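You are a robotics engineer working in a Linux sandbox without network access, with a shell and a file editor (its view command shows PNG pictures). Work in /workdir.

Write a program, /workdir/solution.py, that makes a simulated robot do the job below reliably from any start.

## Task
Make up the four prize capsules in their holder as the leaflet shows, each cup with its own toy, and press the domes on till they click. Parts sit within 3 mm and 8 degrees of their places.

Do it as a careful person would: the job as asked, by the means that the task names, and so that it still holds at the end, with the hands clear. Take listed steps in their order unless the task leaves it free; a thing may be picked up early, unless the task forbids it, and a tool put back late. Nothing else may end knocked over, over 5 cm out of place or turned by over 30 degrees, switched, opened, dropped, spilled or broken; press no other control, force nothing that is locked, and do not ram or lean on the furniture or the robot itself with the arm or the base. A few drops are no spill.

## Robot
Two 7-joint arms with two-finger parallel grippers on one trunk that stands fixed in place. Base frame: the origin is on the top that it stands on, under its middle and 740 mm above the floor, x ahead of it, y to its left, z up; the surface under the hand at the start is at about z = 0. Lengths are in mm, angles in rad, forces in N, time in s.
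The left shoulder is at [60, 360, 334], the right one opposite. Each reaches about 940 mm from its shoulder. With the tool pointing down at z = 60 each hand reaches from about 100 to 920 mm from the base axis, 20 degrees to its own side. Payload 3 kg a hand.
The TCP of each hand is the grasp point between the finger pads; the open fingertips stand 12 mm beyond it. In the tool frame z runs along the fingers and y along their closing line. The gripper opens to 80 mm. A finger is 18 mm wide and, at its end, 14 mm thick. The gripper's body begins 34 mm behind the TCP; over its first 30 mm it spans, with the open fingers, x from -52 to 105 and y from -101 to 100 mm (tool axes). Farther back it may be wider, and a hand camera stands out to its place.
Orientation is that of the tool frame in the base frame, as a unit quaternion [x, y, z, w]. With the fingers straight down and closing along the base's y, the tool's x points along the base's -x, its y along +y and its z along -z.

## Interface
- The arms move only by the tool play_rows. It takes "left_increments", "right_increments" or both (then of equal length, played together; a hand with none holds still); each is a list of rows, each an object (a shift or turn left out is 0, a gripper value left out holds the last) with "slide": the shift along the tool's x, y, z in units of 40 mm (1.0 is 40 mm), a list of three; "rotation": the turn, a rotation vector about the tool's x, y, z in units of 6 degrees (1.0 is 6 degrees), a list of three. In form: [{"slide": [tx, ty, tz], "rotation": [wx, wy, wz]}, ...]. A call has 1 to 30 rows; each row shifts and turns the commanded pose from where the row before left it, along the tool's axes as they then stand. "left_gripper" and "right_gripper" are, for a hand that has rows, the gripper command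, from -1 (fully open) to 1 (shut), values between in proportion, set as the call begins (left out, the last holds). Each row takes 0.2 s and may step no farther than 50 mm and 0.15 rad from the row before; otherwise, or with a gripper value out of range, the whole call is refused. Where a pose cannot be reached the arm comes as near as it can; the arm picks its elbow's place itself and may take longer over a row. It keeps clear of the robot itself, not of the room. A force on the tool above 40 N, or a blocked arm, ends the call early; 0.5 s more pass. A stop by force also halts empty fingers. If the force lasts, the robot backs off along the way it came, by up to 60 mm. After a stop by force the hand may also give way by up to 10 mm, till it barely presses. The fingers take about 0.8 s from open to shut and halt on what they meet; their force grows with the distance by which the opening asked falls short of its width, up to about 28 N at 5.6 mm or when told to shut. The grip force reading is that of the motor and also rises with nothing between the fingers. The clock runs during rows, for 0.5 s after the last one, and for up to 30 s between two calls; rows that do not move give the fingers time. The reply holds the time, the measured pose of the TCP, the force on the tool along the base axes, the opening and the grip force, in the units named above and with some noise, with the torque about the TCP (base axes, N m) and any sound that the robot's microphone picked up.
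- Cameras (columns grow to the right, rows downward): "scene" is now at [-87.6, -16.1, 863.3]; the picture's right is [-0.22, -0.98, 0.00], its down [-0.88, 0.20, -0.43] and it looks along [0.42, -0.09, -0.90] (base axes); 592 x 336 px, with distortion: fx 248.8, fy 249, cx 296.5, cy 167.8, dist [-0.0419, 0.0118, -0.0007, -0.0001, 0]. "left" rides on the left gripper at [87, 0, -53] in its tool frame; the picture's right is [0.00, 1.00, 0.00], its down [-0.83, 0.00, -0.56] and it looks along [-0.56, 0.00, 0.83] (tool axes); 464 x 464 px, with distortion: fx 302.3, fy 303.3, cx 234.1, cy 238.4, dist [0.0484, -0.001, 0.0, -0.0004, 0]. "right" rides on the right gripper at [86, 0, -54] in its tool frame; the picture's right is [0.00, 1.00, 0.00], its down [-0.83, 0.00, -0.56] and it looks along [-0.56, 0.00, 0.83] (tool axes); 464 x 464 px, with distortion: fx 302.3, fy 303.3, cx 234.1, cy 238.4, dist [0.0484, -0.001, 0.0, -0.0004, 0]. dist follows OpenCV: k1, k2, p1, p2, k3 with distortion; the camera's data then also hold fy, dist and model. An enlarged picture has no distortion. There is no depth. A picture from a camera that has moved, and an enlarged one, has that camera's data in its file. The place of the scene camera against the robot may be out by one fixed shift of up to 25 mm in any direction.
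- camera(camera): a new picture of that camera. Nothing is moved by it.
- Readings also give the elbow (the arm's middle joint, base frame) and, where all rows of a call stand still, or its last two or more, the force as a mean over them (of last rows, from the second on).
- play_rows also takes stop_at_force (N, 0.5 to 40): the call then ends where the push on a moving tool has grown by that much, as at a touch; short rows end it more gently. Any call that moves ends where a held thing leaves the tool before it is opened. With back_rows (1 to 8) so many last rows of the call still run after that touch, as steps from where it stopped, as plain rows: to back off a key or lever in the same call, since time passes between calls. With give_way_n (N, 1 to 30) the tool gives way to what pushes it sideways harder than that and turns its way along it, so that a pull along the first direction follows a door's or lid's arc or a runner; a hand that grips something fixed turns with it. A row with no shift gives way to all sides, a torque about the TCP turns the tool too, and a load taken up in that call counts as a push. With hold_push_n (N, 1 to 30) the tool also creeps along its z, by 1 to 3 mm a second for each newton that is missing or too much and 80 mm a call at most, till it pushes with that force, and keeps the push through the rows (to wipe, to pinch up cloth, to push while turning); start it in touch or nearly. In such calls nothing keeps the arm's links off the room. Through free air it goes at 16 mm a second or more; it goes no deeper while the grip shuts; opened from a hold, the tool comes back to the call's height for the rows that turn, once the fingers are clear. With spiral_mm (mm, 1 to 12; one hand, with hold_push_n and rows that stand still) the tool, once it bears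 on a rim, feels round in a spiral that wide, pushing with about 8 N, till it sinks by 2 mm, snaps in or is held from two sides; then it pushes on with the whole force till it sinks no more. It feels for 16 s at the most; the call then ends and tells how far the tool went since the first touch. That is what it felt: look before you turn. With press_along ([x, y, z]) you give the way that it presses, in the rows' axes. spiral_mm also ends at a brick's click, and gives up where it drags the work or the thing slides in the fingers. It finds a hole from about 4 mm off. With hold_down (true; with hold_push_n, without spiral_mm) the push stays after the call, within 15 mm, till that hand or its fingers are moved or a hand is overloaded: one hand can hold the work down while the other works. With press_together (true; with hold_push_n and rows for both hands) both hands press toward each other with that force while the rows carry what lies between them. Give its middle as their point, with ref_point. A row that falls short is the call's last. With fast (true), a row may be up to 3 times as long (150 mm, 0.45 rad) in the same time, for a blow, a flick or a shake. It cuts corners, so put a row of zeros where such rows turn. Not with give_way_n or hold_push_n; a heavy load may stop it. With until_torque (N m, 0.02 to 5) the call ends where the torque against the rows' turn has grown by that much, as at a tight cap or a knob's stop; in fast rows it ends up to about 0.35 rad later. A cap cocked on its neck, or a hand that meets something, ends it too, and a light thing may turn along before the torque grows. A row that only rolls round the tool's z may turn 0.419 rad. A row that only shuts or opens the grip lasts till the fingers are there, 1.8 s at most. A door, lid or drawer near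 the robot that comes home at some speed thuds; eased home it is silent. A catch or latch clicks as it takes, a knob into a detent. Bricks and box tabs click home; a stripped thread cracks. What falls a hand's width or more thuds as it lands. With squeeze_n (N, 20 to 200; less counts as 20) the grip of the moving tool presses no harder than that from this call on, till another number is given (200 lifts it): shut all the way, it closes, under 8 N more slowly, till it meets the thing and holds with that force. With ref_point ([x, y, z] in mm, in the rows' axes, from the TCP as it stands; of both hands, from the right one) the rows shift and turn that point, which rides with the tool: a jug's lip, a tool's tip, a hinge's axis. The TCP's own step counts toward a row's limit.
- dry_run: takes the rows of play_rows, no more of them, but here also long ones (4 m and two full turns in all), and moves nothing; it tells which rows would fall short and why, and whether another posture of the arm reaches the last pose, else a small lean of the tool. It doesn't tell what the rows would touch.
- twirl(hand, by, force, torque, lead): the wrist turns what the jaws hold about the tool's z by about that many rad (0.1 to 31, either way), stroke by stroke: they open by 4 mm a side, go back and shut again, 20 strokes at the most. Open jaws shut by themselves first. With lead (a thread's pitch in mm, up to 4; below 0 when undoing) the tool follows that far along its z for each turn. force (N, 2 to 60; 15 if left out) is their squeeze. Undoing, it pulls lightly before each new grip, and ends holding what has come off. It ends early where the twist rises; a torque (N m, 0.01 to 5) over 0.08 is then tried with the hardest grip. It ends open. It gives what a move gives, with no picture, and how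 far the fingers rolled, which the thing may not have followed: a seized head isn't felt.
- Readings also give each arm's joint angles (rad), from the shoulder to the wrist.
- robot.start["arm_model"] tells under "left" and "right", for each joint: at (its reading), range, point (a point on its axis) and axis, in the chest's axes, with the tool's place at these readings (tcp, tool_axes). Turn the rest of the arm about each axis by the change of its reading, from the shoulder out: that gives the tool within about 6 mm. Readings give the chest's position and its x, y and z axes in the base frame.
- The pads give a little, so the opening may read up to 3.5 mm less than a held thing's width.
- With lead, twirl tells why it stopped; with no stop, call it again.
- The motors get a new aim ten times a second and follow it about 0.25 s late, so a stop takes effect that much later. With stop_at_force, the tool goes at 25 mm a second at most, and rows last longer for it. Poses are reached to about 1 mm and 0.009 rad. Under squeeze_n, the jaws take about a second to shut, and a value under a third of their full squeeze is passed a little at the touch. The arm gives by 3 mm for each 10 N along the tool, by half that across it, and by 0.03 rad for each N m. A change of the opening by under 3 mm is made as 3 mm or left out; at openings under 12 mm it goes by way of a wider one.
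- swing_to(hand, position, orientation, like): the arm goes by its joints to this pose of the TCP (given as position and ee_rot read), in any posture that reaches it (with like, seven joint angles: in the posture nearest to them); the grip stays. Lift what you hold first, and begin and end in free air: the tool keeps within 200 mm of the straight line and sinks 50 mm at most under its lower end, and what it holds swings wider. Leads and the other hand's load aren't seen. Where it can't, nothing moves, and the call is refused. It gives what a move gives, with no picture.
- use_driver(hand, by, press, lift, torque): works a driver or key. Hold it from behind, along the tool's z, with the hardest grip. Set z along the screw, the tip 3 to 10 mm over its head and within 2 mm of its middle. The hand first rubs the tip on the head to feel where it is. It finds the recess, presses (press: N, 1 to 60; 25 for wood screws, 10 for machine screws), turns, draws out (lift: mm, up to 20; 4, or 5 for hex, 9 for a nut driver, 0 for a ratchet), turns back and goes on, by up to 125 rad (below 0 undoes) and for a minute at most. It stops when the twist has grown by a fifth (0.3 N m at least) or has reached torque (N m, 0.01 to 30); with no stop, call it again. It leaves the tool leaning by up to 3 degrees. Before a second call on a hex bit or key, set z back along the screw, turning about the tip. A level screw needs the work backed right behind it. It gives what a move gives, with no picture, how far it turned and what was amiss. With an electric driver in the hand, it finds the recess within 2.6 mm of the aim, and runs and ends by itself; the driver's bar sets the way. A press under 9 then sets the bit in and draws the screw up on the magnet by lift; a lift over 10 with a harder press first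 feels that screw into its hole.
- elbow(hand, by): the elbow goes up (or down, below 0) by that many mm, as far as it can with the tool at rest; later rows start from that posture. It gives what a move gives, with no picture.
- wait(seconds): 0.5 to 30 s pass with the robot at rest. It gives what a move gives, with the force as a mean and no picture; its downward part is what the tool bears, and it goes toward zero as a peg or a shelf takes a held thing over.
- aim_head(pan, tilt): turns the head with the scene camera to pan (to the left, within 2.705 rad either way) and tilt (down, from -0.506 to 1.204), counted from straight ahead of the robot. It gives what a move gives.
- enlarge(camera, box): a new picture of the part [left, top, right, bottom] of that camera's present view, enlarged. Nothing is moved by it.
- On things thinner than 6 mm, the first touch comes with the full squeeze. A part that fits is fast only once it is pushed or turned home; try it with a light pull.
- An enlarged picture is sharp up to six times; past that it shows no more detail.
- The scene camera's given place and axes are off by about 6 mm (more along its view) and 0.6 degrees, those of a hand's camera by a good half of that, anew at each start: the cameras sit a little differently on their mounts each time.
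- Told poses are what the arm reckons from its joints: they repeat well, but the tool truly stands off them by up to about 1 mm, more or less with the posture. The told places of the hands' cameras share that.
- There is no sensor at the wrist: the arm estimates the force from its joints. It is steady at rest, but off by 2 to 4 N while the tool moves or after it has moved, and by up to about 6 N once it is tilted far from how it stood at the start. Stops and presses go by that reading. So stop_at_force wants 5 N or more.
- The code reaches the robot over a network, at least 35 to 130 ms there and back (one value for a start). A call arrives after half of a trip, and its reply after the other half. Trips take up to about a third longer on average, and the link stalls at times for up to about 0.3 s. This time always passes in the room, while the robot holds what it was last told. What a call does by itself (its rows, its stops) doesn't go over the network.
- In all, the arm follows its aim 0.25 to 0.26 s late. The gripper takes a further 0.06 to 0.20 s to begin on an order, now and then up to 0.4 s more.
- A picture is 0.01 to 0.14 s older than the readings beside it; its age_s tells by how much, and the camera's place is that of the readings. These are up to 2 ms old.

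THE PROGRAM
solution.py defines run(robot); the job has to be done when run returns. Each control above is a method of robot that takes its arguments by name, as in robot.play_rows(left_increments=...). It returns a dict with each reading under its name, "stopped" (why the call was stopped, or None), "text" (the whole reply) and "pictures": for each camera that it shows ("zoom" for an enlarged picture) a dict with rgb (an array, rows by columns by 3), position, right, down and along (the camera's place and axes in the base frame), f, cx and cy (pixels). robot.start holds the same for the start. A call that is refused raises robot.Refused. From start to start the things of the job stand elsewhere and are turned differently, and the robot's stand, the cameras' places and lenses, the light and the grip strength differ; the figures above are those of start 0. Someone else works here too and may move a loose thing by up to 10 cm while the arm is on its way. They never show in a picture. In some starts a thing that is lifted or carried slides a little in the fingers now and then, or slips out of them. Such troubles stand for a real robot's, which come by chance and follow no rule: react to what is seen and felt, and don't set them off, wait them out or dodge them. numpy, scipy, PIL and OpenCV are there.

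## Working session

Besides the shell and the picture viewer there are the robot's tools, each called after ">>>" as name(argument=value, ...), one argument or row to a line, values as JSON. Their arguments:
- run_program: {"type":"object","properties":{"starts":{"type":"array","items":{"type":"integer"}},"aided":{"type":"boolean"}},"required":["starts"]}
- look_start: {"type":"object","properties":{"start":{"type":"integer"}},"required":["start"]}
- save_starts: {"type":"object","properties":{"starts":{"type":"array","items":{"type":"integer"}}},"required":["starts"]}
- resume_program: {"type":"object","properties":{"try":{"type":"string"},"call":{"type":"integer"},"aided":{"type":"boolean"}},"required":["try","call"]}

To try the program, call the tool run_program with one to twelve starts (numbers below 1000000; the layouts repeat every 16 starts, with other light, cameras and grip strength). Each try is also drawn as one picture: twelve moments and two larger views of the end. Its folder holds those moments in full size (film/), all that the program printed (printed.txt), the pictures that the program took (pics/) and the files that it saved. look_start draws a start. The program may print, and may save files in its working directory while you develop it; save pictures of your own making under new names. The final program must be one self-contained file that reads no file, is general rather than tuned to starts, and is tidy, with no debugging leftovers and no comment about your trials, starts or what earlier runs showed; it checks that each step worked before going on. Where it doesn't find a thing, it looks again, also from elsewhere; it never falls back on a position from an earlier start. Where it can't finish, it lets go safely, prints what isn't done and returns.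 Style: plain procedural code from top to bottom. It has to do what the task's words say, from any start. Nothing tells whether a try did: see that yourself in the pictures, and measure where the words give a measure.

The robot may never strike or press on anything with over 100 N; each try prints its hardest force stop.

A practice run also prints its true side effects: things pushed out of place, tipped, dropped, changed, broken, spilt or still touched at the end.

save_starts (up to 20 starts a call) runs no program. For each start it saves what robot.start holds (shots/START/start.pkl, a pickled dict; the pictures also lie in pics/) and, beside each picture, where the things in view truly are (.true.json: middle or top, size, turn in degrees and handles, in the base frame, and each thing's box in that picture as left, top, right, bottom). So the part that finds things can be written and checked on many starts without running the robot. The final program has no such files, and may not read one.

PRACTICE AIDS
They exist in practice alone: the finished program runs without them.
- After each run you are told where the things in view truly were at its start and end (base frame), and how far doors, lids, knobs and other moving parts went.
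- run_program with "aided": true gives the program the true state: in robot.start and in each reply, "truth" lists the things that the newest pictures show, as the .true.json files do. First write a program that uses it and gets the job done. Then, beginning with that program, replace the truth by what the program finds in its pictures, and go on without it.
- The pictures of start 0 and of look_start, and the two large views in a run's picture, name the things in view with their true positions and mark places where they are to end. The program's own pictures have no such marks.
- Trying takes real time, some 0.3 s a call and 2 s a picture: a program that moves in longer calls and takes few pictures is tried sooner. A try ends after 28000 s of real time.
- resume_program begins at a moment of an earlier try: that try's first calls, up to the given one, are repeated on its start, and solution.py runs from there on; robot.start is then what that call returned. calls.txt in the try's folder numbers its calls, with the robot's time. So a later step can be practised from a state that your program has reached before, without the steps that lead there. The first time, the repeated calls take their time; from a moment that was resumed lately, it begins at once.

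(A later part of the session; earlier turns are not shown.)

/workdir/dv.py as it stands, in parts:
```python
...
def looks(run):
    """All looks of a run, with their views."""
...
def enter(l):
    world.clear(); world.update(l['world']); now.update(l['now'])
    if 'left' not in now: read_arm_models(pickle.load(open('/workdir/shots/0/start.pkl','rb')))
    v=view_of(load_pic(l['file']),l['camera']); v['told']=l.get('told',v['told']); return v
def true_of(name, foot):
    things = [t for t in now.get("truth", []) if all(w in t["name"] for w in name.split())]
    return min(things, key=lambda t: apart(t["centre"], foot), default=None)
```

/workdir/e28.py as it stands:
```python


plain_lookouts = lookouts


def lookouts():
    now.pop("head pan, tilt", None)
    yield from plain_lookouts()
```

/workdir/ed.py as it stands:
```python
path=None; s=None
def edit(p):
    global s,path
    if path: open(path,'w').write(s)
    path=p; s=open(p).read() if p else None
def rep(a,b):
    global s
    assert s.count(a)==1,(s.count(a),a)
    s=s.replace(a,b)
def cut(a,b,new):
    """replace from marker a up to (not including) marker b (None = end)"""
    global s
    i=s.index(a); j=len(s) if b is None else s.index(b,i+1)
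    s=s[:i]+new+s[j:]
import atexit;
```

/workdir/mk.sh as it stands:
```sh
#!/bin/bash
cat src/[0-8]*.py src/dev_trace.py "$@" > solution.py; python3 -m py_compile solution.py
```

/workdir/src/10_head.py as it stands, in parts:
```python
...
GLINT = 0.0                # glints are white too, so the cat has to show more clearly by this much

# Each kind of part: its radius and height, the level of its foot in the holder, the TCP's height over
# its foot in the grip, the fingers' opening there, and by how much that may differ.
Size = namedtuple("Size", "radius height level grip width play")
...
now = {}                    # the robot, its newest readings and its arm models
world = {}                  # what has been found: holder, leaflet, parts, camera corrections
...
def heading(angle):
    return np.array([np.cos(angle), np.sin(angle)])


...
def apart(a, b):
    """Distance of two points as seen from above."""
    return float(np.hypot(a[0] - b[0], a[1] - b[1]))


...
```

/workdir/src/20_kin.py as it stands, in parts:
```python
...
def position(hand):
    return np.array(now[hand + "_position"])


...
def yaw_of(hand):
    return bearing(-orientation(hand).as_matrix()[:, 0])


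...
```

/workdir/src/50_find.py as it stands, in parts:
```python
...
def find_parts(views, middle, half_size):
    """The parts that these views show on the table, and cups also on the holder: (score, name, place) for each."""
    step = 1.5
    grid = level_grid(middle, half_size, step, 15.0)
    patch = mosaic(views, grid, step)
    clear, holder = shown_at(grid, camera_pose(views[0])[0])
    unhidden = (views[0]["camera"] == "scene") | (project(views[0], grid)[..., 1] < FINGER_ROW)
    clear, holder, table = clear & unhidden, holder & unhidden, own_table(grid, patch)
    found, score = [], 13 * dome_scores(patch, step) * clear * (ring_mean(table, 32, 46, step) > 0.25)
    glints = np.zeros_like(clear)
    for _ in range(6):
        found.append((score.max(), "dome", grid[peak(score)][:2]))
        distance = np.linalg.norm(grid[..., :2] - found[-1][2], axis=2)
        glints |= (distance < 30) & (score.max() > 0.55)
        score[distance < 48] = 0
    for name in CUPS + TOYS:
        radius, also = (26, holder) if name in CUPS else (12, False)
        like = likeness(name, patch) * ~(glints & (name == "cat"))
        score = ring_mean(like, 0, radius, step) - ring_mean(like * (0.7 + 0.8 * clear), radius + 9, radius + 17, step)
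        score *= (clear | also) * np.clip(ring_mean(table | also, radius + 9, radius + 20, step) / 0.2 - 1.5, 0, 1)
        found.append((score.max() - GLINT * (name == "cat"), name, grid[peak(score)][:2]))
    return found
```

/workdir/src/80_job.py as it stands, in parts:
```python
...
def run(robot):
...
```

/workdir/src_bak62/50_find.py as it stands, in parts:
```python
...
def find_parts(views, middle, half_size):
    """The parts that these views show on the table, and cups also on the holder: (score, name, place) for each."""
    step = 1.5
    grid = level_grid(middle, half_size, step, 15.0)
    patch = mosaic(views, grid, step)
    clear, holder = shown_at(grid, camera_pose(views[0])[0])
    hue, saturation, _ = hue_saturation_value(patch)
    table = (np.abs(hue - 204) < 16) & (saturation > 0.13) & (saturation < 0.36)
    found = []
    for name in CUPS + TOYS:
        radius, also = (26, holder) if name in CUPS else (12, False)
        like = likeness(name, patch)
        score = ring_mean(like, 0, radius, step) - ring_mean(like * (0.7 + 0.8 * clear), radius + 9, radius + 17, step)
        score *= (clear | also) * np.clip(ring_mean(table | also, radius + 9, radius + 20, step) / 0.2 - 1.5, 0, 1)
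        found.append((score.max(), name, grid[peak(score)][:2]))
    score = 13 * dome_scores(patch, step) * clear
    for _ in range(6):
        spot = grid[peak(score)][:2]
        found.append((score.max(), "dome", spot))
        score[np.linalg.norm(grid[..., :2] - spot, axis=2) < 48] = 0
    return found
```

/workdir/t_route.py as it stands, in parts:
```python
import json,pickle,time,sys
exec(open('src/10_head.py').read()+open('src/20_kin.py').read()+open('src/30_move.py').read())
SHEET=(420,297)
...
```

```bash
cd /workdir && cat > t_cat.py <<'EOF'
# cat scores only (true/false) in searches and head views, with the present find_parts
from dv import *
def trace(*a): pass
from multiprocessing import Pool
def work(run):
    L=looks(run); rows=[]; span=(-400,400); seen=set()
    def go(views,mid,half,tag,truth,f_):
        nonlocal span
        world['span']=span; f=find_parts(views,mid,half); span=world['span']; now['truth']=truth
        for sc,name,pl in f:
            if name!='cat' or 'cat' in world['placed'] or sc<0.35: continue
            t=true_of(name,pl); d=min([(apart(p,pl),s) for s,n,p in f if n=='dome' and s>0.2],default=None)
            rows.append((run[5:],tag,sc,pl,apart(t['centre'],pl) if t else 999,d,f_))
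    for l in L:
        if l['camera']=='scene': continue
        if l['by'] in('look_over_table','search_by_hand'):
            v=enter(l); hand=l['camera']; here=position(hand)[:2]+110*heading(yaw_of(hand)); key=(*np.round(here/30),hand,round(yaw_of(hand),1))
            if key not in seen: seen.add(key); go([v],here,(260,260),'search',now.get('truth',[]),l['file'])
    return rows
runs=sorted(sum([glob.glob('runs/'+a+'*') for a in sys.argv[1:]],[]))
with Pool(2) as p: res=p.map(work,runs,1)
rows=sum(res,[])
print('true',np.sort([r[2] for r in rows if r[4]<35]))
for r in sorted([r for r in rows if r[4]>=35],key=lambda r:-r[2])[:14]: print(r[0],round(float(r[2]),2),r[3].round(),r[5] and np.round(r[5],2),r[6].split('/')[-1])
EOF
time python3 t_cat.py 061 062
```

```text
true [0.54 0.59 0.89 0.9  0.91 0.92 0.92 0.92 0.93 0.93 0.94 0.94 0.95 0.95 0.95 0.95 0.96 0.96 0.96]
062_start88 0.45 [ 414. -374.] [20.12  0.34] 077_zoom.png
062_start86 0.37 [301. 255.] [72.9   0.49] 070_zoom.png
real	0m43.057s
user	1m22.054s
sys	0m1.633s
```

```bash
cd /workdir && cat > tmp_ed.py <<'EOF'
from ed import *
edit('src/50_find.py')
rep('score.max() - GLINT * (name == "cat"), name,','score.max(), name,')
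rep('''    glints = np.zeros_like(clear)
''','''    glints = np.zeros_like(clear)       # on a dome they are as white as the cat
''')
edit('src/10_head.py')
cut('GLINT = ','\n# Each kind','')
edit(None)
EOF
python3 tmp_ed.py; sed -n 34,42p src/10_head.py; time python3 t_fp2.py 055 057 062
```

```text
         "cup": (21.7, 26.0, 0.5, 0.0, (-1,)),
         "dome": (26.35, 1.5, 0.05, 1.45, (-1, 1))}

CUPS = ("pink cup", "blue cup", "orange cup", "purple cup")
TOYS = ("doll", "cat", "chick", "frog")
HUES = {"pink cup": (338, 15), "blue cup": (220, 16), "orange cup": (21, 13), "purple cup": (268, 22),
        "doll": (2, 13), "chick": (48, 14), "frog": (118, 38)}      # middle and spread in degrees

# Each kind of part: its radius and height, the level of its foot in the holder, the TCP's height overTraceback (most recent call last):
  File "/workdir/t_fp2.py", line 28, in <module>
    rows=sum([r[0] for r in res],[]); pickle.dump(rows,open('fp2.pkl','wb'))
              ~^^^
TypeError: 'NoneType' object is not subscriptable

real	2m5.215s
user	3m59.470s
sys	0m2.876s
```

```bash
cd /workdir && sed -i "s/^with Pool(2)/runs=[r for r in runs if not r.endswith('057_start77')]\nwith Pool(2)/" t_fp2.py && time python3 t_fp2.py 055 057 062; ./mk.sh e28.py
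```

```text
[(0, np.float64(-740.0), np.float64(580.0)), (0, np.float64(-720.0), np.float64(540.0)), (0, np.float64(-720.0), np.float64(560.0)), (1, np.float64(-780.0), np.float64(540.0)), (1, np.float64(-760.0), np.float64(500.0)), (2, np.float64(-740.0), np.float64(540.0)), (2, np.float64(-720.0), np.float64(540.0)), (3, np.float64(-800.0), np.float64(540.0)), (3, np.float64(-760.0), np.float64(500.0)), (4, np.float64(-760.0), np.float64(500.0)), (5, np.float64(-880.0), np.float64(940.0)), (5, np.float64(-760.0), np.float64(400.0)), (6, np.float64(-500.0), np.float64(800.0)), (6, np.float64(-480.0), np.float64(760.0)), (7, np.float64(-700.0), np.float64(640.0)), (7, np.float64(-680.0), np.float64(600.0)), (8, np.float64(-880.0), np.float64(860.0)), (9, np.float64(-700.0), np.float64(640.0)), (10, np.float64(-700.0), np.float64(640.0)), (10, np.float64(-680.0), np.float64(600.0)), (11, np.float64(-620.0), np.float64(720.0)), (12, np.float64(-780.0), np.float64(540.0)), (12, np.float64(-760.0), np.float64(500.0)), (13, np.float64(-580.0), np.float64(700.0)), (14, np.float64(-700.0), np.float64(640.0)), (14, np.float64(-680.0), np.float64(600.0)), (15, np.float64(-620.0), np.float64(720.0)), (15, np.float64(-600.0), np.float64(700.0)), (15, np.float64(-580.0), np.float64(700.0))]
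head cup 92 [0.6  0.65 0.71 0.71] false 0 []
head doll 23 [0.84 0.85 0.87 0.87] false 0 []
head cat 23 [0.86 0.87 0.88 0.88] false 0 []
head chick 21 [0.95 0.95 0.96 0.96] false 0 []
head frog 23 [0.74 0.74 0.76 0.76] false 0 []
head dome 86 [0.96 0.97 0.97 0.99] false 0 []
search cup 64 [0.42 0.45 0.51 0.56] false 0 []
search doll 21 [0.54 0.63 0.67 0.7 ] false 0 []
search cat 18 [0.59 0.89 0.9  0.91] false 0 []
search chick 31 [0.47 0.81 0.81 0.82] false 0 []
search frog 22 [0.66 0.75 0.78 0.79] false 0 []
search dome 110 [0.45 0.46 0.48 0.49] false 3 [('85', 0.66, array([-46., 500.])), ('88', 0.61, array([-47., 501.])), ('88', 0.6, array([-47., 500.]))]
sight cup 153 [0.69 0.7  0.71 0.72] false 0 []
sight doll 97 [0.87 0.87 0.87 0.87] false 0 []
sight cat 109 [0.82 0.84 0.85 0.86] false 0 []
sight chick 83 [0.87 0.89 0.93 0.93] false 0 []
sight frog 88 [0.75 0.76 0.76 0.76] false 0 []
real	2m9.992s
user	4m6.487s
sys	0m3.055s
```

```bash
cd /workdir && ./mk.sh e28.py && tail -8 solution.py && grep -c GLINT solution.py
```

```text
plain_lookouts = lookouts


def lookouts():
    now.pop("head pan, tilt", None)
    yield from plain_lookouts()
0
```

>>> run_program(
  starts=[86],
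  aided=true,
)

```text
start 86: the program ran to its end; ended at 595 s after 397 calls; force stops 0; side effects: none; picture: runs/063_start86/film.png
truly, at the start (base frame, mm): pink capsule cup middle [377.0, 467.0, 13.0], turned 85.0 degrees; toy doll middle [435.0, 416.0, 16.0], turned 0.0 degrees; blue capsule cup middle [432.0, 145.0, 13.0], turned -102.0 degrees; toy cat middle [226.0, 79.0, 18.0], turned -76.0 degrees; orange capsule cup middle [150.0, 227.0, 13.0], turned 35.0 degrees; toy chick middle [410.0, 349.0, 16.0], turned 172.0 degrees; purple capsule cup middle [246.0, 299.0, 13.0], turned 111.0 degrees; toy frog middle [250.0, -82.0, 15.0], turned 38.0 degrees; clear capsule dome middle [246.0, 192.0, 16.0], turned -79.0 degrees; clear capsule dome middle [157.0, -221.0, 16.0], turned 148.0 degrees; clear capsule dome middle [434.0, -230.0, 16.0], turned -76.0 degrees; clear capsule dome middle [115.0, -72.0, 16.0], turned 58.0 degrees; capsule leaflet middle [638.0, 183.0, 133.0], turned -85.0 degrees
truly, at the end (base frame, mm): pink capsule cup middle [339.0, 290.0, 25.0], turned -140.0 degrees; toy doll middle [340.0, 289.0, 32.0], turned -90.0 degrees; blue capsule cup middle [339.0, 210.0, 25.0], turned -102.0 degrees; toy cat middle [339.0, 211.0, 34.0], turned -90.0 degrees; orange capsule cup middle [340.0, 130.0, 25.0], turned -66.0 degrees; toy chick middle [340.0, 130.0, 32.0], turned -91.0 degrees; purple capsule cup middle [340.0, 50.0, 25.0], turned 20.0 degrees; toy frog middle [340.0, 50.0, 31.0], turned -90.0 degrees; clear capsule dome middle [339.0, 290.0, 50.0], turned -64.0 degrees; clear capsule dome middle [340.0, 50.0, 50.0], turned -151.0 degrees; clear capsule dome middle [340.0, 130.0, 50.0],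 turned 13.0 degrees; clear capsule dome middle [339.0, 210.0, 50.0], turned 165.0 degrees; dish cloth middle [551.0, -699.0, 41.0], its own corners [[393.0, -854.0, 41.0], [695.0, -857.0, 42.0], [704.0, -553.0, 41.0], [401.0, -551.0, 41.0]], 100% lying open
```

```bash
cd /workdir && python3 sm.py 063
```

```text
## runs/063_start86 
[373] SET RIGHT frog -0.27 [-3.39  1.14 -0.  ]  <frog 3 >
[559] held (3, 0.1) 0.0 [ 0.07  0.06 -0.03] [0. 0.] 0.43  <dome 3 >
cup 1.2 dol 1.8/0 dom 1.2 | cup 0.9 cat 0.5/0 dom 0.9 | cup 1.3 chi 1.3/-1 dom 1.3 | cup 1.8 fro 1.8/0 dom 1.8 [595]
```

>>> run_program(
  starts=[88,95,101,104,99,100,108,102],
  aided=true,
)

```text
start 88: the program ran to its end; ended at 651 s after 414 calls; force stops 0; side effects: none; picture: runs/064_start88/film.png
truly, at the start (base frame, mm): pink capsule cup middle [146.0, 130.0, 13.0], turned 128.0 degrees; toy doll middle [427.0, -299.0, 16.0], turned -81.0 degrees; blue capsule cup middle [529.0, 77.0, 13.0], turned -110.0 degrees; toy cat middle [292.0, 79.0, 18.0], turned -73.0 degrees; orange capsule cup middle [144.0, 32.0, 13.0], turned 153.0 degrees; toy chick middle [240.0, -253.0, 16.0], turned 96.0 degrees; purple capsule cup middle [393.0, -8.0, 13.0], turned 168.0 degrees; clear capsule dome middle [416.0, -388.0, 16.0], turned 153.0 degrees; clear capsule dome middle [467.0, -677.0, 16.0], turned -97.0 degrees; capsule leaflet middle [609.0, -202.0, 133.0], turned -78.0 degrees
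truly, at the end (base frame, mm): pink capsule cup middle [340.0, -110.0, 25.0], turned 24.0 degrees; toy doll middle [340.0, -110.0, 32.0], turned -90.0 degrees; blue capsule cup middle [340.0, -190.0, 25.0], turned -80.0 degrees; toy cat middle [341.0, -190.0, 34.0], turned -90.0 degrees; orange capsule cup middle [340.0, -269.0, 25.0], turned 139.0 degrees; toy chick middle [340.0, -270.0, 32.0], turned -91.0 degrees; purple capsule cup middle [340.0, -349.0, 25.0], turned 108.0 degrees; toy frog middle [341.0, -351.0, 31.0], turned -90.0 degrees; clear capsule dome middle [340.0, -110.0, 50.0], turned 153.0 degrees; clear capsule dome middle [340.0, -269.0, 50.0], turned -97.0 degrees; clear capsule dome middle [340.0, -349.0, 50.0], turned -97.0 degrees; clear capsule dome middle [340.0, -190.0, 50.0], turned 159.0 degrees

start 95: the program ran to its end; ended at 597 s after 396 calls; force stops 0; side effects: none; picture: runs/064_start95/film.png
truly, at the start (base frame, mm): pink capsule cup middle [399.0, 330.0, 13.0], turned -4.0 degrees; toy doll middle [425.0, 107.0, 16.0], turned -68.0 degrees; blue capsule cup middle [92.0, 183.0, 13.0], turned 76.0 degrees; toy cat middle [398.0, 401.0, 18.0], turned -30.0 degrees; orange capsule cup middle [208.0, 142.0, 13.0], turned 81.0 degrees; toy chick middle [264.0, 34.0, 16.0], turned -99.0 degrees; purple capsule cup middle [190.0, 278.0, 13.0], turned 106.0 degrees; toy frog middle [438.0, 238.0, 15.0], turned 78.0 degrees; clear capsule dome middle [428.0, 5.0, 16.0], turned 66.0 degrees; clear capsule dome middle [251.0, -258.0, 16.0], turned -152.0 degrees; clear capsule dome middle [390.0, -211.0, 16.0], turned -116.0 degrees; clear capsule dome middle [248.0, -392.0, 16.0], turned -59.0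 degrees; capsule leaflet middle [599.0, 13.0, 133.0], turned -91.0 degrees
truly, at the end (base frame, mm): pink capsule cup middle [340.0, 190.0, 25.0], turned -63.0 degrees; toy doll middle [340.0, 190.0, 32.0], turned -90.0 degrees; blue capsule cup middle [341.0, 110.0, 25.0], turned 47.0 degrees; toy cat middle [341.0, 110.0, 34.0], turned -90.0 degrees; orange capsule cup middle [340.0, 30.0, 25.0], turned 65.0 degrees; toy chick middle [340.0, 30.0, 32.0], turned -91.0 degrees; purple capsule cup middle [340.0, -50.0, 25.0], turned 63.0 degrees; toy frog middle [340.0, -49.0, 31.0], turned -91.0 degrees; clear capsule dome middle [340.0, 190.0, 50.0], turned -54.0 degrees; clear capsule dome middle [340.0, 30.0, 50.0], turned -92.0 degrees; clear capsule dome middle [341.0, 110.0, 50.0], turned -56.0 degrees; clear capsule dome middle [340.0, -50.0, 50.0], turned 150.0 degrees; dish cloth middle [551.0, -799.0, 41.0], its own corners [[392.0, -954.0, 41.0], [695.0, -957.0, 42.0], [703.0, -653.0, 41.0], [401.0, -651.0, 41.0]], 100% lying open

start 101: the program ran to its end; ended at 647 s after 433 calls; force stops 0; side effects: none; picture: runs/064_start101/film.png
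truly, at the start (base frame, mm): pink capsule cup middle [217.0, 192.0, 13.0], turned -25.0 degrees; toy doll middle [441.0, -195.0, 16.0], turned 13.0 degrees; blue capsule cup middle [428.0, 73.0, 13.0], turned -120.0 degrees; toy cat middle [130.0, -204.0, 18.0], turned -153.0 degrees; orange capsule cup middle [318.0, 124.0, 13.0], turned -47.0 degrees; toy chick middle [194.0, -335.0, 16.0], turned 66.0 degrees; purple capsule cup middle [248.0, -148.0, 13.0], turned -75.0 degrees; toy frog middle [439.0, -42.0, 15.0], turned -47.0 degrees; clear capsule dome middle [433.0, -486.0, 16.0], turned 76.0 degrees; clear capsule dome middle [244.0, -264.0, 16.0], turned -140.0 degrees; clear capsule dome middle [442.0, -336.0, 16.0], turned -108.0 degrees; capsule leaflet middle [621.0, -170.0, 133.0], turned -98.0 degrees
truly, at the end (base frame, mm): pink capsule cup middle [340.0, -109.0, 25.0], turned -100.0 degrees; toy doll middle [339.0, -110.0, 32.0], turned -90.0 degrees; blue capsule cup middle [340.0, -189.0, 25.0], turned -115.0 degrees; toy cat middle [340.0, -190.0, 34.0], turned -89.0 degrees; orange capsule cup middle [340.0, -270.0, 25.0], turned -32.0 degrees; toy chick middle [340.0, -270.0, 32.0], turned -90.0 degrees; purple capsule cup middle [340.0, -350.0, 25.0], turned -75.0 degrees; toy frog middle [340.0, -350.0, 31.0], turned -90.0 degrees; clear capsule dome middle [340.0, -350.0, 50.0], turned -101.0 degrees; clear capsule dome middle [340.0, -270.0, 50.0], turned 135.0 degrees; clear capsule dome middle [340.0, -109.0, 50.0], turned -155.0 degrees; clear capsule dome middle [340.0, -189.0, 50.0], turned -47.0 degrees

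start 104: the program ran to its end; ended at 716 s after 453 calls; force stops 0; side effects: none; picture: runs/064_start104/film.png
truly, at the start (base frame, mm): pink capsule cup middle [146.0, 130.0, 13.0], turned 128.0 degrees; toy doll middle [427.0, -299.0, 16.0], turned -81.0 degrees; blue capsule cup middle [529.0, 77.0, 13.0], turned -110.0 degrees; toy cat middle [292.0, 79.0, 18.0], turned -73.0 degrees; orange capsule cup middle [144.0, 32.0, 13.0], turned 153.0 degrees; toy chick middle [240.0, -253.0, 16.0], turned 96.0 degrees; purple capsule cup middle [393.0, -8.0, 13.0], turned 168.0 degrees; clear capsule dome middle [416.0, -388.0, 16.0], turned 153.0 degrees; clear capsule dome middle [467.0, -677.0, 16.0], turned -97.0 degrees; capsule leaflet middle [609.0, -202.0, 133.0], turned -78.0 degrees
truly, at the end (base frame, mm): pink capsule cup middle [340.0, -110.0, 25.0], turned 9.0 degrees; toy doll middle [339.0, -110.0, 32.0], turned -90.0 degrees; blue capsule cup middle [341.0, -190.0, 25.0], turned -61.0 degrees; toy cat middle [341.0, -190.0, 34.0], turned -90.0 degrees; orange capsule cup middle [341.0, -270.0, 25.0], turned 138.0 degrees; toy chick middle [341.0, -270.0, 32.0], turned -89.0 degrees; purple capsule cup middle [340.0, -351.0, 25.0], turned 108.0 degrees; toy frog middle [341.0, -350.0, 31.0], turned -89.0 degrees; clear capsule dome middle [340.0, -110.0, 50.0], turned 169.0 degrees; clear capsule dome middle [341.0, -270.0, 50.0], turned -97.0 degrees; clear capsule dome middle [340.0, -351.0, 50.0], turned -98.0 degrees; clear capsule dome middle [341.0, -190.0, 50.0], turned 39.0 degrees

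start 99: the program ran to its end; ended at 700 s after 466 calls; force stops 0; side effects: none; picture: runs/064_start99/film.png
truly, at the start (base frame, mm): pink capsule cup middle [180.0, -80.0, 13.0], turned -157.0 degrees; toy doll middle [229.0, 125.0, 16.0], turned 54.0 degrees; blue capsule cup middle [310.0, 155.0, 13.0], turned -140.0 degrees; toy cat middle [235.0, -264.0, 18.0], turned -169.0 degrees; orange capsule cup middle [314.0, 339.0, 13.0], turned 96.0 degrees; purple capsule cup middle [444.0, -117.0, 13.0], turned 71.0 degrees; toy frog middle [93.0, 215.0, 15.0], turned -27.0 degrees; clear capsule dome middle [447.0, -353.0, 16.0], turned 132.0 degrees; clear capsule dome middle [273.0, -200.0, 16.0], turned -87.0 degrees; clear capsule dome middle [447.0, -255.0, 16.0], turned -158.0 degrees; capsule leaflet middle [632.0, -41.0, 133.0], turned -95.0 degrees
truly, at the end (base frame, mm): pink capsule cup middle [339.0, -10.0, 25.0], turned -112.0 degrees; toy doll middle [339.0, -10.0, 32.0], turned -90.0 degrees; blue capsule cup middle [340.0, -90.0, 25.0], turned 164.0 degrees; toy cat middle [341.0, -91.0, 34.0], turned -90.0 degrees; orange capsule cup middle [341.0, -170.0, 25.0], turned 149.0 degrees; toy chick middle [341.0, -170.0, 32.0], turned -90.0 degrees; purple capsule cup middle [340.0, -250.0, 25.0], turned 70.0 degrees; toy frog middle [341.0, -250.0, 31.0], turned -90.0 degrees; clear capsule dome middle [341.0, -170.0, 50.0], turned 147.0 degrees; clear capsule dome middle [339.0, -10.0, 50.0], turned -57.0 degrees; clear capsule dome middle [340.0, -90.0, 50.0], turned 126.0 degrees; clear capsule dome middle [340.0, -250.0, 50.0], turned 40.0 degrees

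start 100: the program ran to its end; ended at 654 s after 447 calls; force stops 0; side effects: none; picture: runs/064_start100/film.png
truly, at the start (base frame, mm): pink capsule cup middle [472.0, 117.0, 13.0], turned -42.0 degrees; toy doll middle [256.0, -126.0, 16.0], turned -85.0 degrees; blue capsule cup middle [175.0, 4.0, 13.0], turned -136.0 degrees; toy cat middle [269.0, -25.0, 18.0], turned -21.0 degrees; orange capsule cup middle [429.0, -102.0, 13.0], turned 145.0 degrees; purple capsule cup middle [175.0, 261.0, 13.0], turned -96.0 degrees; toy frog middle [239.0, -208.0, 15.0], turned -13.0 degrees; clear capsule dome middle [277.0, -377.0, 16.0], turned -28.0 degrees; clear capsule dome middle [438.0, -273.0, 16.0], turned 34.0 degrees; clear capsule dome middle [173.0, -101.0, 16.0], turned -152.0 degrees; clear capsule dome middle [377.0, -432.0, 16.0], turned -120.0 degrees; capsule leaflet middle [624.0, -155.0, 133.0], turned -96.0 degrees; gift box leaflet middle [901.0, 230.0, 133.0], turned 90.0 degrees
truly, at the end (base frame, mm): pink capsule cup middle [340.0, -11.0, 25.0], turned -117.0 degrees; toy doll middle [340.0, -10.0, 32.0], turned -90.0 degrees; blue capsule cup middle [341.0, -90.0, 25.0], turned -135.0 degrees; toy cat middle [340.0, -90.0, 34.0], turned -89.0 degrees; orange capsule cup middle [340.0, -169.0, 25.0], turned 146.0 degrees; toy chick middle [340.0, -170.0, 32.0], turned -91.0 degrees; purple capsule cup middle [340.0, -250.0, 25.0], turned -135.0 degrees; toy frog middle [340.0, -250.0, 31.0], turned -91.0 degrees; clear capsule dome middle [340.0, -169.0, 50.0], turned 1.0 degrees; clear capsule dome middle [341.0, -90.0, 50.0], turned 34.0 degrees; clear capsule dome middle [340.0, -11.0, 50.0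], turned -136.0 degrees; clear capsule dome middle [340.0, -250.0, 50.0], turned -90.0 degrees

start 108: the program ran to its end; ended at 888 s after 511 calls; force stops 0; side effects: none; picture: runs/064_start108/film.png
truly, at the start (base frame, mm): pink capsule cup middle [241.0, 226.0, 13.0], turned -121.0 degrees; blue capsule cup middle [336.0, 318.0, 13.0], turned 21.0 degrees; toy cat middle [432.0, -223.0, 18.0], turned 48.0 degrees; orange capsule cup middle [435.0, 86.0, 13.0], turned 164.0 degrees; toy chick middle [264.0, -124.0, 16.0], turned -76.0 degrees; purple capsule cup middle [110.0, 47.0, 13.0], turned 175.0 degrees; toy frog middle [185.0, -26.0, 15.0], turned -153.0 degrees; clear capsule dome middle [455.0, -288.0, 16.0], turned 75.0 degrees; clear capsule dome middle [435.0, -114.0, 16.0], turned -67.0 degrees; clear capsule dome middle [160.0, -190.0, 16.0], turned 21.0 degrees; capsule leaflet middle [630.0, -213.0, 133.0], turned -91.0 degrees
truly, at the end (base frame, mm): pink capsule cup middle [339.0, -10.0, 25.0], turned 180.0 degrees; toy doll middle [340.0, -10.0, 32.0], turned -91.0 degrees; blue capsule cup middle [340.0, -90.0, 25.0], turned 66.0 degrees; toy cat middle [340.0, -90.0, 34.0], turned -91.0 degrees; orange capsule cup middle [340.0, -170.0, 25.0], turned 164.0 degrees; toy chick middle [340.0, -170.0, 32.0], turned -91.0 degrees; purple capsule cup middle [340.0, -249.0, 25.0], turned -107.0 degrees; toy frog middle [342.0, -246.0, 29.0], turned -89.0 degrees; clear capsule dome middle [340.0, -170.0, 50.0], turned 30.0 degrees; clear capsule dome middle [339.0, -10.0, 50.0], turned 52.0 degrees; clear capsule dome middle [340.0, -90.0, 50.0], turned -2.0 degrees
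Not done in capsule 4 from the left: frog, dome. The frog: it can't be found.

start 102: the program ran to its end; ended at 602 s after 413 calls; force stops 0; side effects: none; picture: runs/064_start102/film.png
truly, at the start (base frame, mm): pink capsule cup middle [377.0, 467.0, 13.0], turned 85.0 degrees; toy doll middle [435.0, 416.0, 16.0], turned 0.0 degrees; blue capsule cup middle [432.0, 145.0, 13.0], turned -102.0 degrees; toy cat middle [226.0, 79.0, 18.0], turned -76.0 degrees; orange capsule cup middle [150.0, 227.0, 13.0], turned 35.0 degrees; toy chick middle [410.0, 349.0, 16.0], turned 172.0 degrees; purple capsule cup middle [246.0, 299.0, 13.0], turned 110.0 degrees; toy frog middle [250.0, -82.0, 15.0], turned 38.0 degrees; clear capsule dome middle [246.0, 192.0, 16.0], turned -79.0 degrees; clear capsule dome middle [157.0, -221.0, 16.0], turned 148.0 degrees; clear capsule dome middle [434.0, -230.0, 16.0], turned -76.0 degrees; clear capsule dome middle [115.0, -72.0, 16.0], turned 58.0 degrees; capsule leaflet middle [639.0, 183.0, 133.0], turned -85.0 degrees
truly, at the end (base frame, mm): pink capsule cup middle [340.0, 290.0, 25.0], turned -140.0 degrees; toy doll middle [341.0, 290.0, 32.0], turned -90.0 degrees; blue capsule cup middle [340.0, 210.0, 25.0], turned -102.0 degrees; toy cat middle [340.0, 210.0, 34.0], turned -89.0 degrees; orange capsule cup middle [340.0, 130.0, 25.0], turned -13.0 degrees; toy chick middle [340.0, 130.0, 32.0], turned -91.0 degrees; purple capsule cup middle [340.0, 51.0, 25.0], turned 21.0 degrees; toy frog middle [340.0, 51.0, 31.0], turned -90.0 degrees; clear capsule dome middle [340.0, 290.0, 50.0], turned -64.0 degrees; clear capsule dome middle [340.0, 51.0, 50.0], turned -151.0 degrees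; clear capsule dome middle [340.0, 130.0, 50.0], turned 13.0 degrees; clear capsule dome middle [340.0, 210.0, 50.0], turned 163.0 degrees; dish cloth middle [551.0, -699.0, 41.0], its own corners [[392.0, -854.0, 41.0], [695.0, -857.0, 42.0], [703.0, -553.0, 41.0], [401.0, -551.0, 41.0]], 100% lying open
```

```bash
cd /workdir; python3 sm.py 064 | cut -c1-200; awk '/===== frog/{f=1} f' runs/064_start108/trace.txt | grep -v -E 'swing|route|line up' | head -50 | cut -c1-200
```

```text
## runs/064_start100 
[170] BRING OUT purple cup right 0.42 4 28.23 [182.6 264.    0. ]
[174] BRING OUT purple cup right 0.42 4 25.32 [175.1 259.5   0. ]
[208] POSE purple cup [297.7  342.08   0.41] None (0.13050775076354917, 0.8240740740740741) | err [-0.3  -0.92  0.41] tilt 0  <purple cup 3 >
[315] POSE cat [268.3  -24.72   0.  ] None [-0.    6.39] | err [-0.7   0.28  0.  ] tilt 0  <cat 1 >
[319] BRING OUT cat left 0 0 95.93 [268.3  -24.72   0.  ]
[476] held (3, 0.1) 0.0 [ 0.09  0.33 -0.03] [0. 0.] 0.49  <dome 0 >
cup 0.7 dol 0.3/0 dom 0.7 | cup 1.1 cat 0.3/1 dom 1.1 | cup 1.3 chi 0.3/-1 dom 1.3 | cup 0.3 fro 0.3/-1 dom 0.3 [654]
## runs/064_start101 
[33] calibrated left 3 None 1 [-2.52 -1.   -2.34  0.06  0.48  0.35]
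[46] calibrated left 3 None 1 [-2.07 -0.72 -2.2   0.14  0.36  0.2 ]
[292] held [ 0.    0.51 -0.  ] 5.12  <cat 1 >
[304] SET RIGHT cat 4.94 [0.82 0.45 0.  ]  <cat 1 >
[341] BRING OUT chick left 0.42 4 9.42 [ 194.24 -334.23    0.  ]
[436] SET RIGHT frog -0.46 [ 3.05 -1.61 -0.  ]  <frog 3 >
[617] held (3, 0.1) 0.0 [ 0.35  0.11 -0.22] [0. 0.] 0.45  <dome 3 >
cup 1.2 dol 1.6/0 dom 1.2 | cup 1.0 cat 0.3/1 dom 1.0 | cup 0.0 chi 0.0/0 dom 0.0 | cup 0.3 fro 0.3/0 dom 0.3 [648]
## runs/064_start102 
[151] BRING OUT orange cup right 0.3 3 19.25 [146.  229.5   0. ]
[375] SET RIGHT frog -0.44 [-1.62  1.39 -0.  ]  <frog 3 >
[571] held (3, 0.1) 0.0 [ 0.21  0.2  -0.24] [0. 0.] 0.49  <dome 3 >
cup 0.5 dol 1.5/0 dom 0.5 | cup 0.5 cat 0.5/1 dom 0.5 | cup 0.4 chi 0.4/-1 dom 0.4 | cup 1.1 fro 1.1/0 dom 1.1 [602]
## runs/064_start104 
[121] STOPPED play_rows  4 (right hand):   <pink cup 0 >
[326] BRING OUT frog right 0.15 2 27.95 [ 211.71 -448.15    0.  ]
[338] BRING OUT frog right 0.15 2 15.15 [ 203.64 -436.36    0.  ]
[402] POSE frog [179.6  -40.53   0.  ] None [  0.  -22.5] | err [0.6  0.47 0.  ] tilt 0  <frog 3 >
[438] SET RIGHT frog -1.23 [-0.86 -1.44 -0.  ]  <frog 3 >
[514] BRING OUT dome right 0.42 10 2.52 [ 179.14 -394.48    0.  ]
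[517] BRING OUT dome right 0.42 10 2.5 [ 181.42 -385.26    0.  ]
[544] STOPPED play_rows  3 (right hand):   <dome 1 >
[559] POSE dome [ 433.37 -414.05    1.09] None (1.395884394231664, 0.6180555555555556) | err [ 0.37 -0.05  1.09] tilt 0  <dome 1 >
[586] held (3, 0.1) 0.0 [-0.11  0.11  0.02] [0. 0.] 0.49  <dome 1 >
[683] held (3, 0.1) 0.0 [-0.13  0.05  0.18] [0. 0.] 0.38  <dome 3 >
cup 0.6 dol 1.6/0 dom 0.6 | cup 0.4 cat 0.4/0 dom 0.4 | cup 0.4 chi 0.4/1 dom 0.4 | cup 1.3 fro 0.4/1 dom 1.3 [716]
## runs/064_start108 Not done in capsule 4 from the left: frog, dome. The frog: it can't be found.
[337] STOPPED swing_to stopped (left hand): the held thing left the tool  <frog 3 >
[337] LOST frog [185.03 -26.49   0.  ] 117.6 ('stopped (left hand): the held thing left the tool  <frog 3 >
[498] NOTE stuck frog it can't be got at  <frog 3 >
[554] NOTE stuck frog it can't be found  <frog 3 >
[625] STOPPED swing_to stopped (left hand): the held thing left the tool  <dome 1 >
[625] LOST dome [ 159.79 -190.64   -0.35] None ('stopped (left hand): the held thing left the tool  <dome 1 >
[714] POSE dome [ 260.79 -146.16    0.34] None (1.2843611608713867, 0.6828703703703703) | err [-0.21 -0.16  0.34] tilt 0  <dome 1 >
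[879] NOTE stuck frog it can't be found  <dome 2 >
cup 0.7 dol 0.6/-1 dom 0.7 | cup 0.4 cat 0.4/-1 dom 0.4 | cup 0.4 chi 0.4/-1 dom 0.4 [888]
## runs/064_start88 
[246] SET RIGHT doll 0.49 [ 1.56 -0.84 -0.  ]  <doll 0 >
[440] BRING OUT dome right 0.42 10 5.61 [ 185.14 -382.58    0.  ]
[467] STOPPED play_rows  3 (right hand):   <dome 1 >
cup 0.4 dol 0.4/0 dom 0.4 | cup 0.3 cat 0.7/0 dom 0.3 | cup 1.0 chi 0.2/-1 dom 1.0 | cup 1.0 fro 1.4/0 dom 1.0 [651]
## runs/064_start95 
[116] held (3, 0.1) 0.73 [-0.02  0.01  0.08] [0. 0.] 0.44  <pink cup 0 >
[189] BRING OUT purple cup right 0.42 4 27.87 [191.5 277.3   0. ]
cup 0.3 dol 0.3/0 dom 0.3 | cup 0.8 cat 0.8/0 dom 0.8 | cup 0.6 chi 0.6/-1 dom 0.6 | cup 0.8 fro 1.0/-1 dom 0.8 [596]
## runs/064_start99 
[239] SET RIGHT doll -0.38 [ 2.56 -0.01 -0.  ]  <doll 0 >
[300] SET RIGHT cat 4.03 [-0.59  0.78 -0.  ]  <cat 1 >
[373] POSE frog [ 91.18 215.61   0.  ] None [-0.   7.5] | err [-1.82  0.61  0.  ] tilt 0  <frog 3 >
[378] BRING OUT frog right 0.3 3 11.49 [ 91.18 215.61   0.  ]
[446] SET RIGHT frog -0.71 [ 1.57 -0.22 -0.  ]  <frog 3 >
[615] BRING OUT dome right 0.3 3 4.17 [ 133.14 -479.78    0.  ]
[640] STOPPED play_rows  3 (right hand):   <dome 3 >
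cup 2.2 dol 2.2/0 dom 2.2 | cup 1.1 cat 1.9/0 dom 1.1 | cup 1.0 chi 1.0/0 dom 1.0 | cup 0.9 fro 1.3/0 dom 0.9 [700]
[319] ===== frog 3 [184.76 -25.58   0.  ]
[322] sight frog 0.79 [-1.5  0. ]
[322] face frog [185.2 -26.1   0. ] 117.0 True | err [ 0.2 -0.1  0. ] tilt 0 yaw err -0.0
[324] sight frog 0.76 [-1.5  1.5]
[324] face frog [184.79 -25.98   0.  ] 116.9 True | err [-0.21  0.02  0.  ] tilt 0 yaw err -0.1
[330] face frog [185.03 -26.49   0.  ] 117.6 True | err [ 0.03 -0.49  0.  ] tilt 0 yaw err 0.6
[333] gripped 23.0 [0.31 0.08 0.  ]
[337] LOST frog [185.03 -26.49   0.  ] 117.6 ('stopped (left hand): the held thing left the tool; the commanded pose is now the measured one', 5.0, array([ 331.2, -240.7,   91.4])) | err [-156.97  219
[353] searched [ 190.04 -540.08] 4
[359] searched [189.76 539.92] 4
[364] searched [ 170.04 -150.08] 4
[368] searched [169.76 149.92] 4
[373] searched [ 430.04 -450.08] 4
[376] searched [429.76 449.92] 4
[381] searched [ 440.04 -130.08] 4
[384] searched [439.76 129.92] 4
[389] searched [ 290.04 -340.08] 4
[392] searched [289.76 339.92] 4
[397] searched [  40.04 -560.08] 4
[402] searched [ 39.76 559.92] 4
[405] searched [ 400.04 -660.08] 4
[410] searched [399.76 659.92] 4
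[410] ===== frog 3 [ 340.44 -249.61   16.  ]
[421] face frog [ 340.44 -249.61   16.  ] None False | err [-1.56 -3.61  6.  ] tilt 93
[425] face frog [ 340.44 -249.61   16.  ] None False | err [-1.56 -3.61  6.  ] tilt 93
[429] face frog [ 340.44 -249.61   16.  ] None False | err [-1.56 -3.61  6.  ] tilt 93
[441] searched [ 190.04 -540.08] 4
[447] searched [189.76 539.92] 4
[453] searched [ 170.04 -150.08] 4
[456] searched [169.76 149.92] 4
[461] searched [ 430.04 -450.08] 4
[465] searched [429.76 449.92] 4
[469] searched [ 440.04 -130.08] 4
[472] searched [439.76 129.92] 4
[477] searched [ 290.04 -340.08] 5
[481] searched [289.76 339.92] 5
[485] searched [  40.04 -560.08] 4
[490] searched [ 39.76 559.92] 4
[493] searched [ 400.04 -660.08] 4
[498] searched [399.76 659.92] 4
[498] NOTE stuck frog it can't be got at
[501] searched [ 190.04 -540.08] 4
[504] searched [189.76 539.92] 4
[510] searched [ 170.04 -150.08] 4
[514] searched [169.76 149.92] 4
[518] searched [ 430.04 -450.08] 4
[522] searched [429.76 449.92] 4
[526] searched [ 440.04 -130.08] 4
[530] searched [439.76 129.92] 4
[534] searched [ 290.04 -340.08] 5
```

```bash
cd /workdir; cat fin.py; python3 fin.py; wc -l solution.py; grep -n -E 'trace|# dev|truth|pickle' solution.py
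```

```text
"""src -> tidy solution.py (no tracing)"""
import glob,re,ast
s=''.join(open(f).read() for f in sorted(glob.glob('src/[0-8]*.py')))
s=''.join(l for l in s.splitlines(True) if not re.match(r'\s*trace(_part|_seat)?\(',l) and not l.rstrip().endswith('# dev'))
s=s.replace(' as refusal:',':')
ast.parse(s); assert 'trace' not in s
open('solution.py','w').write(s)
print(len(s.splitlines()),'lines; long:',[i+1 for i,l in enumerate(s.splitlines()) if len(l)>120])
1657 lines; long: []
1657 solution.py
```

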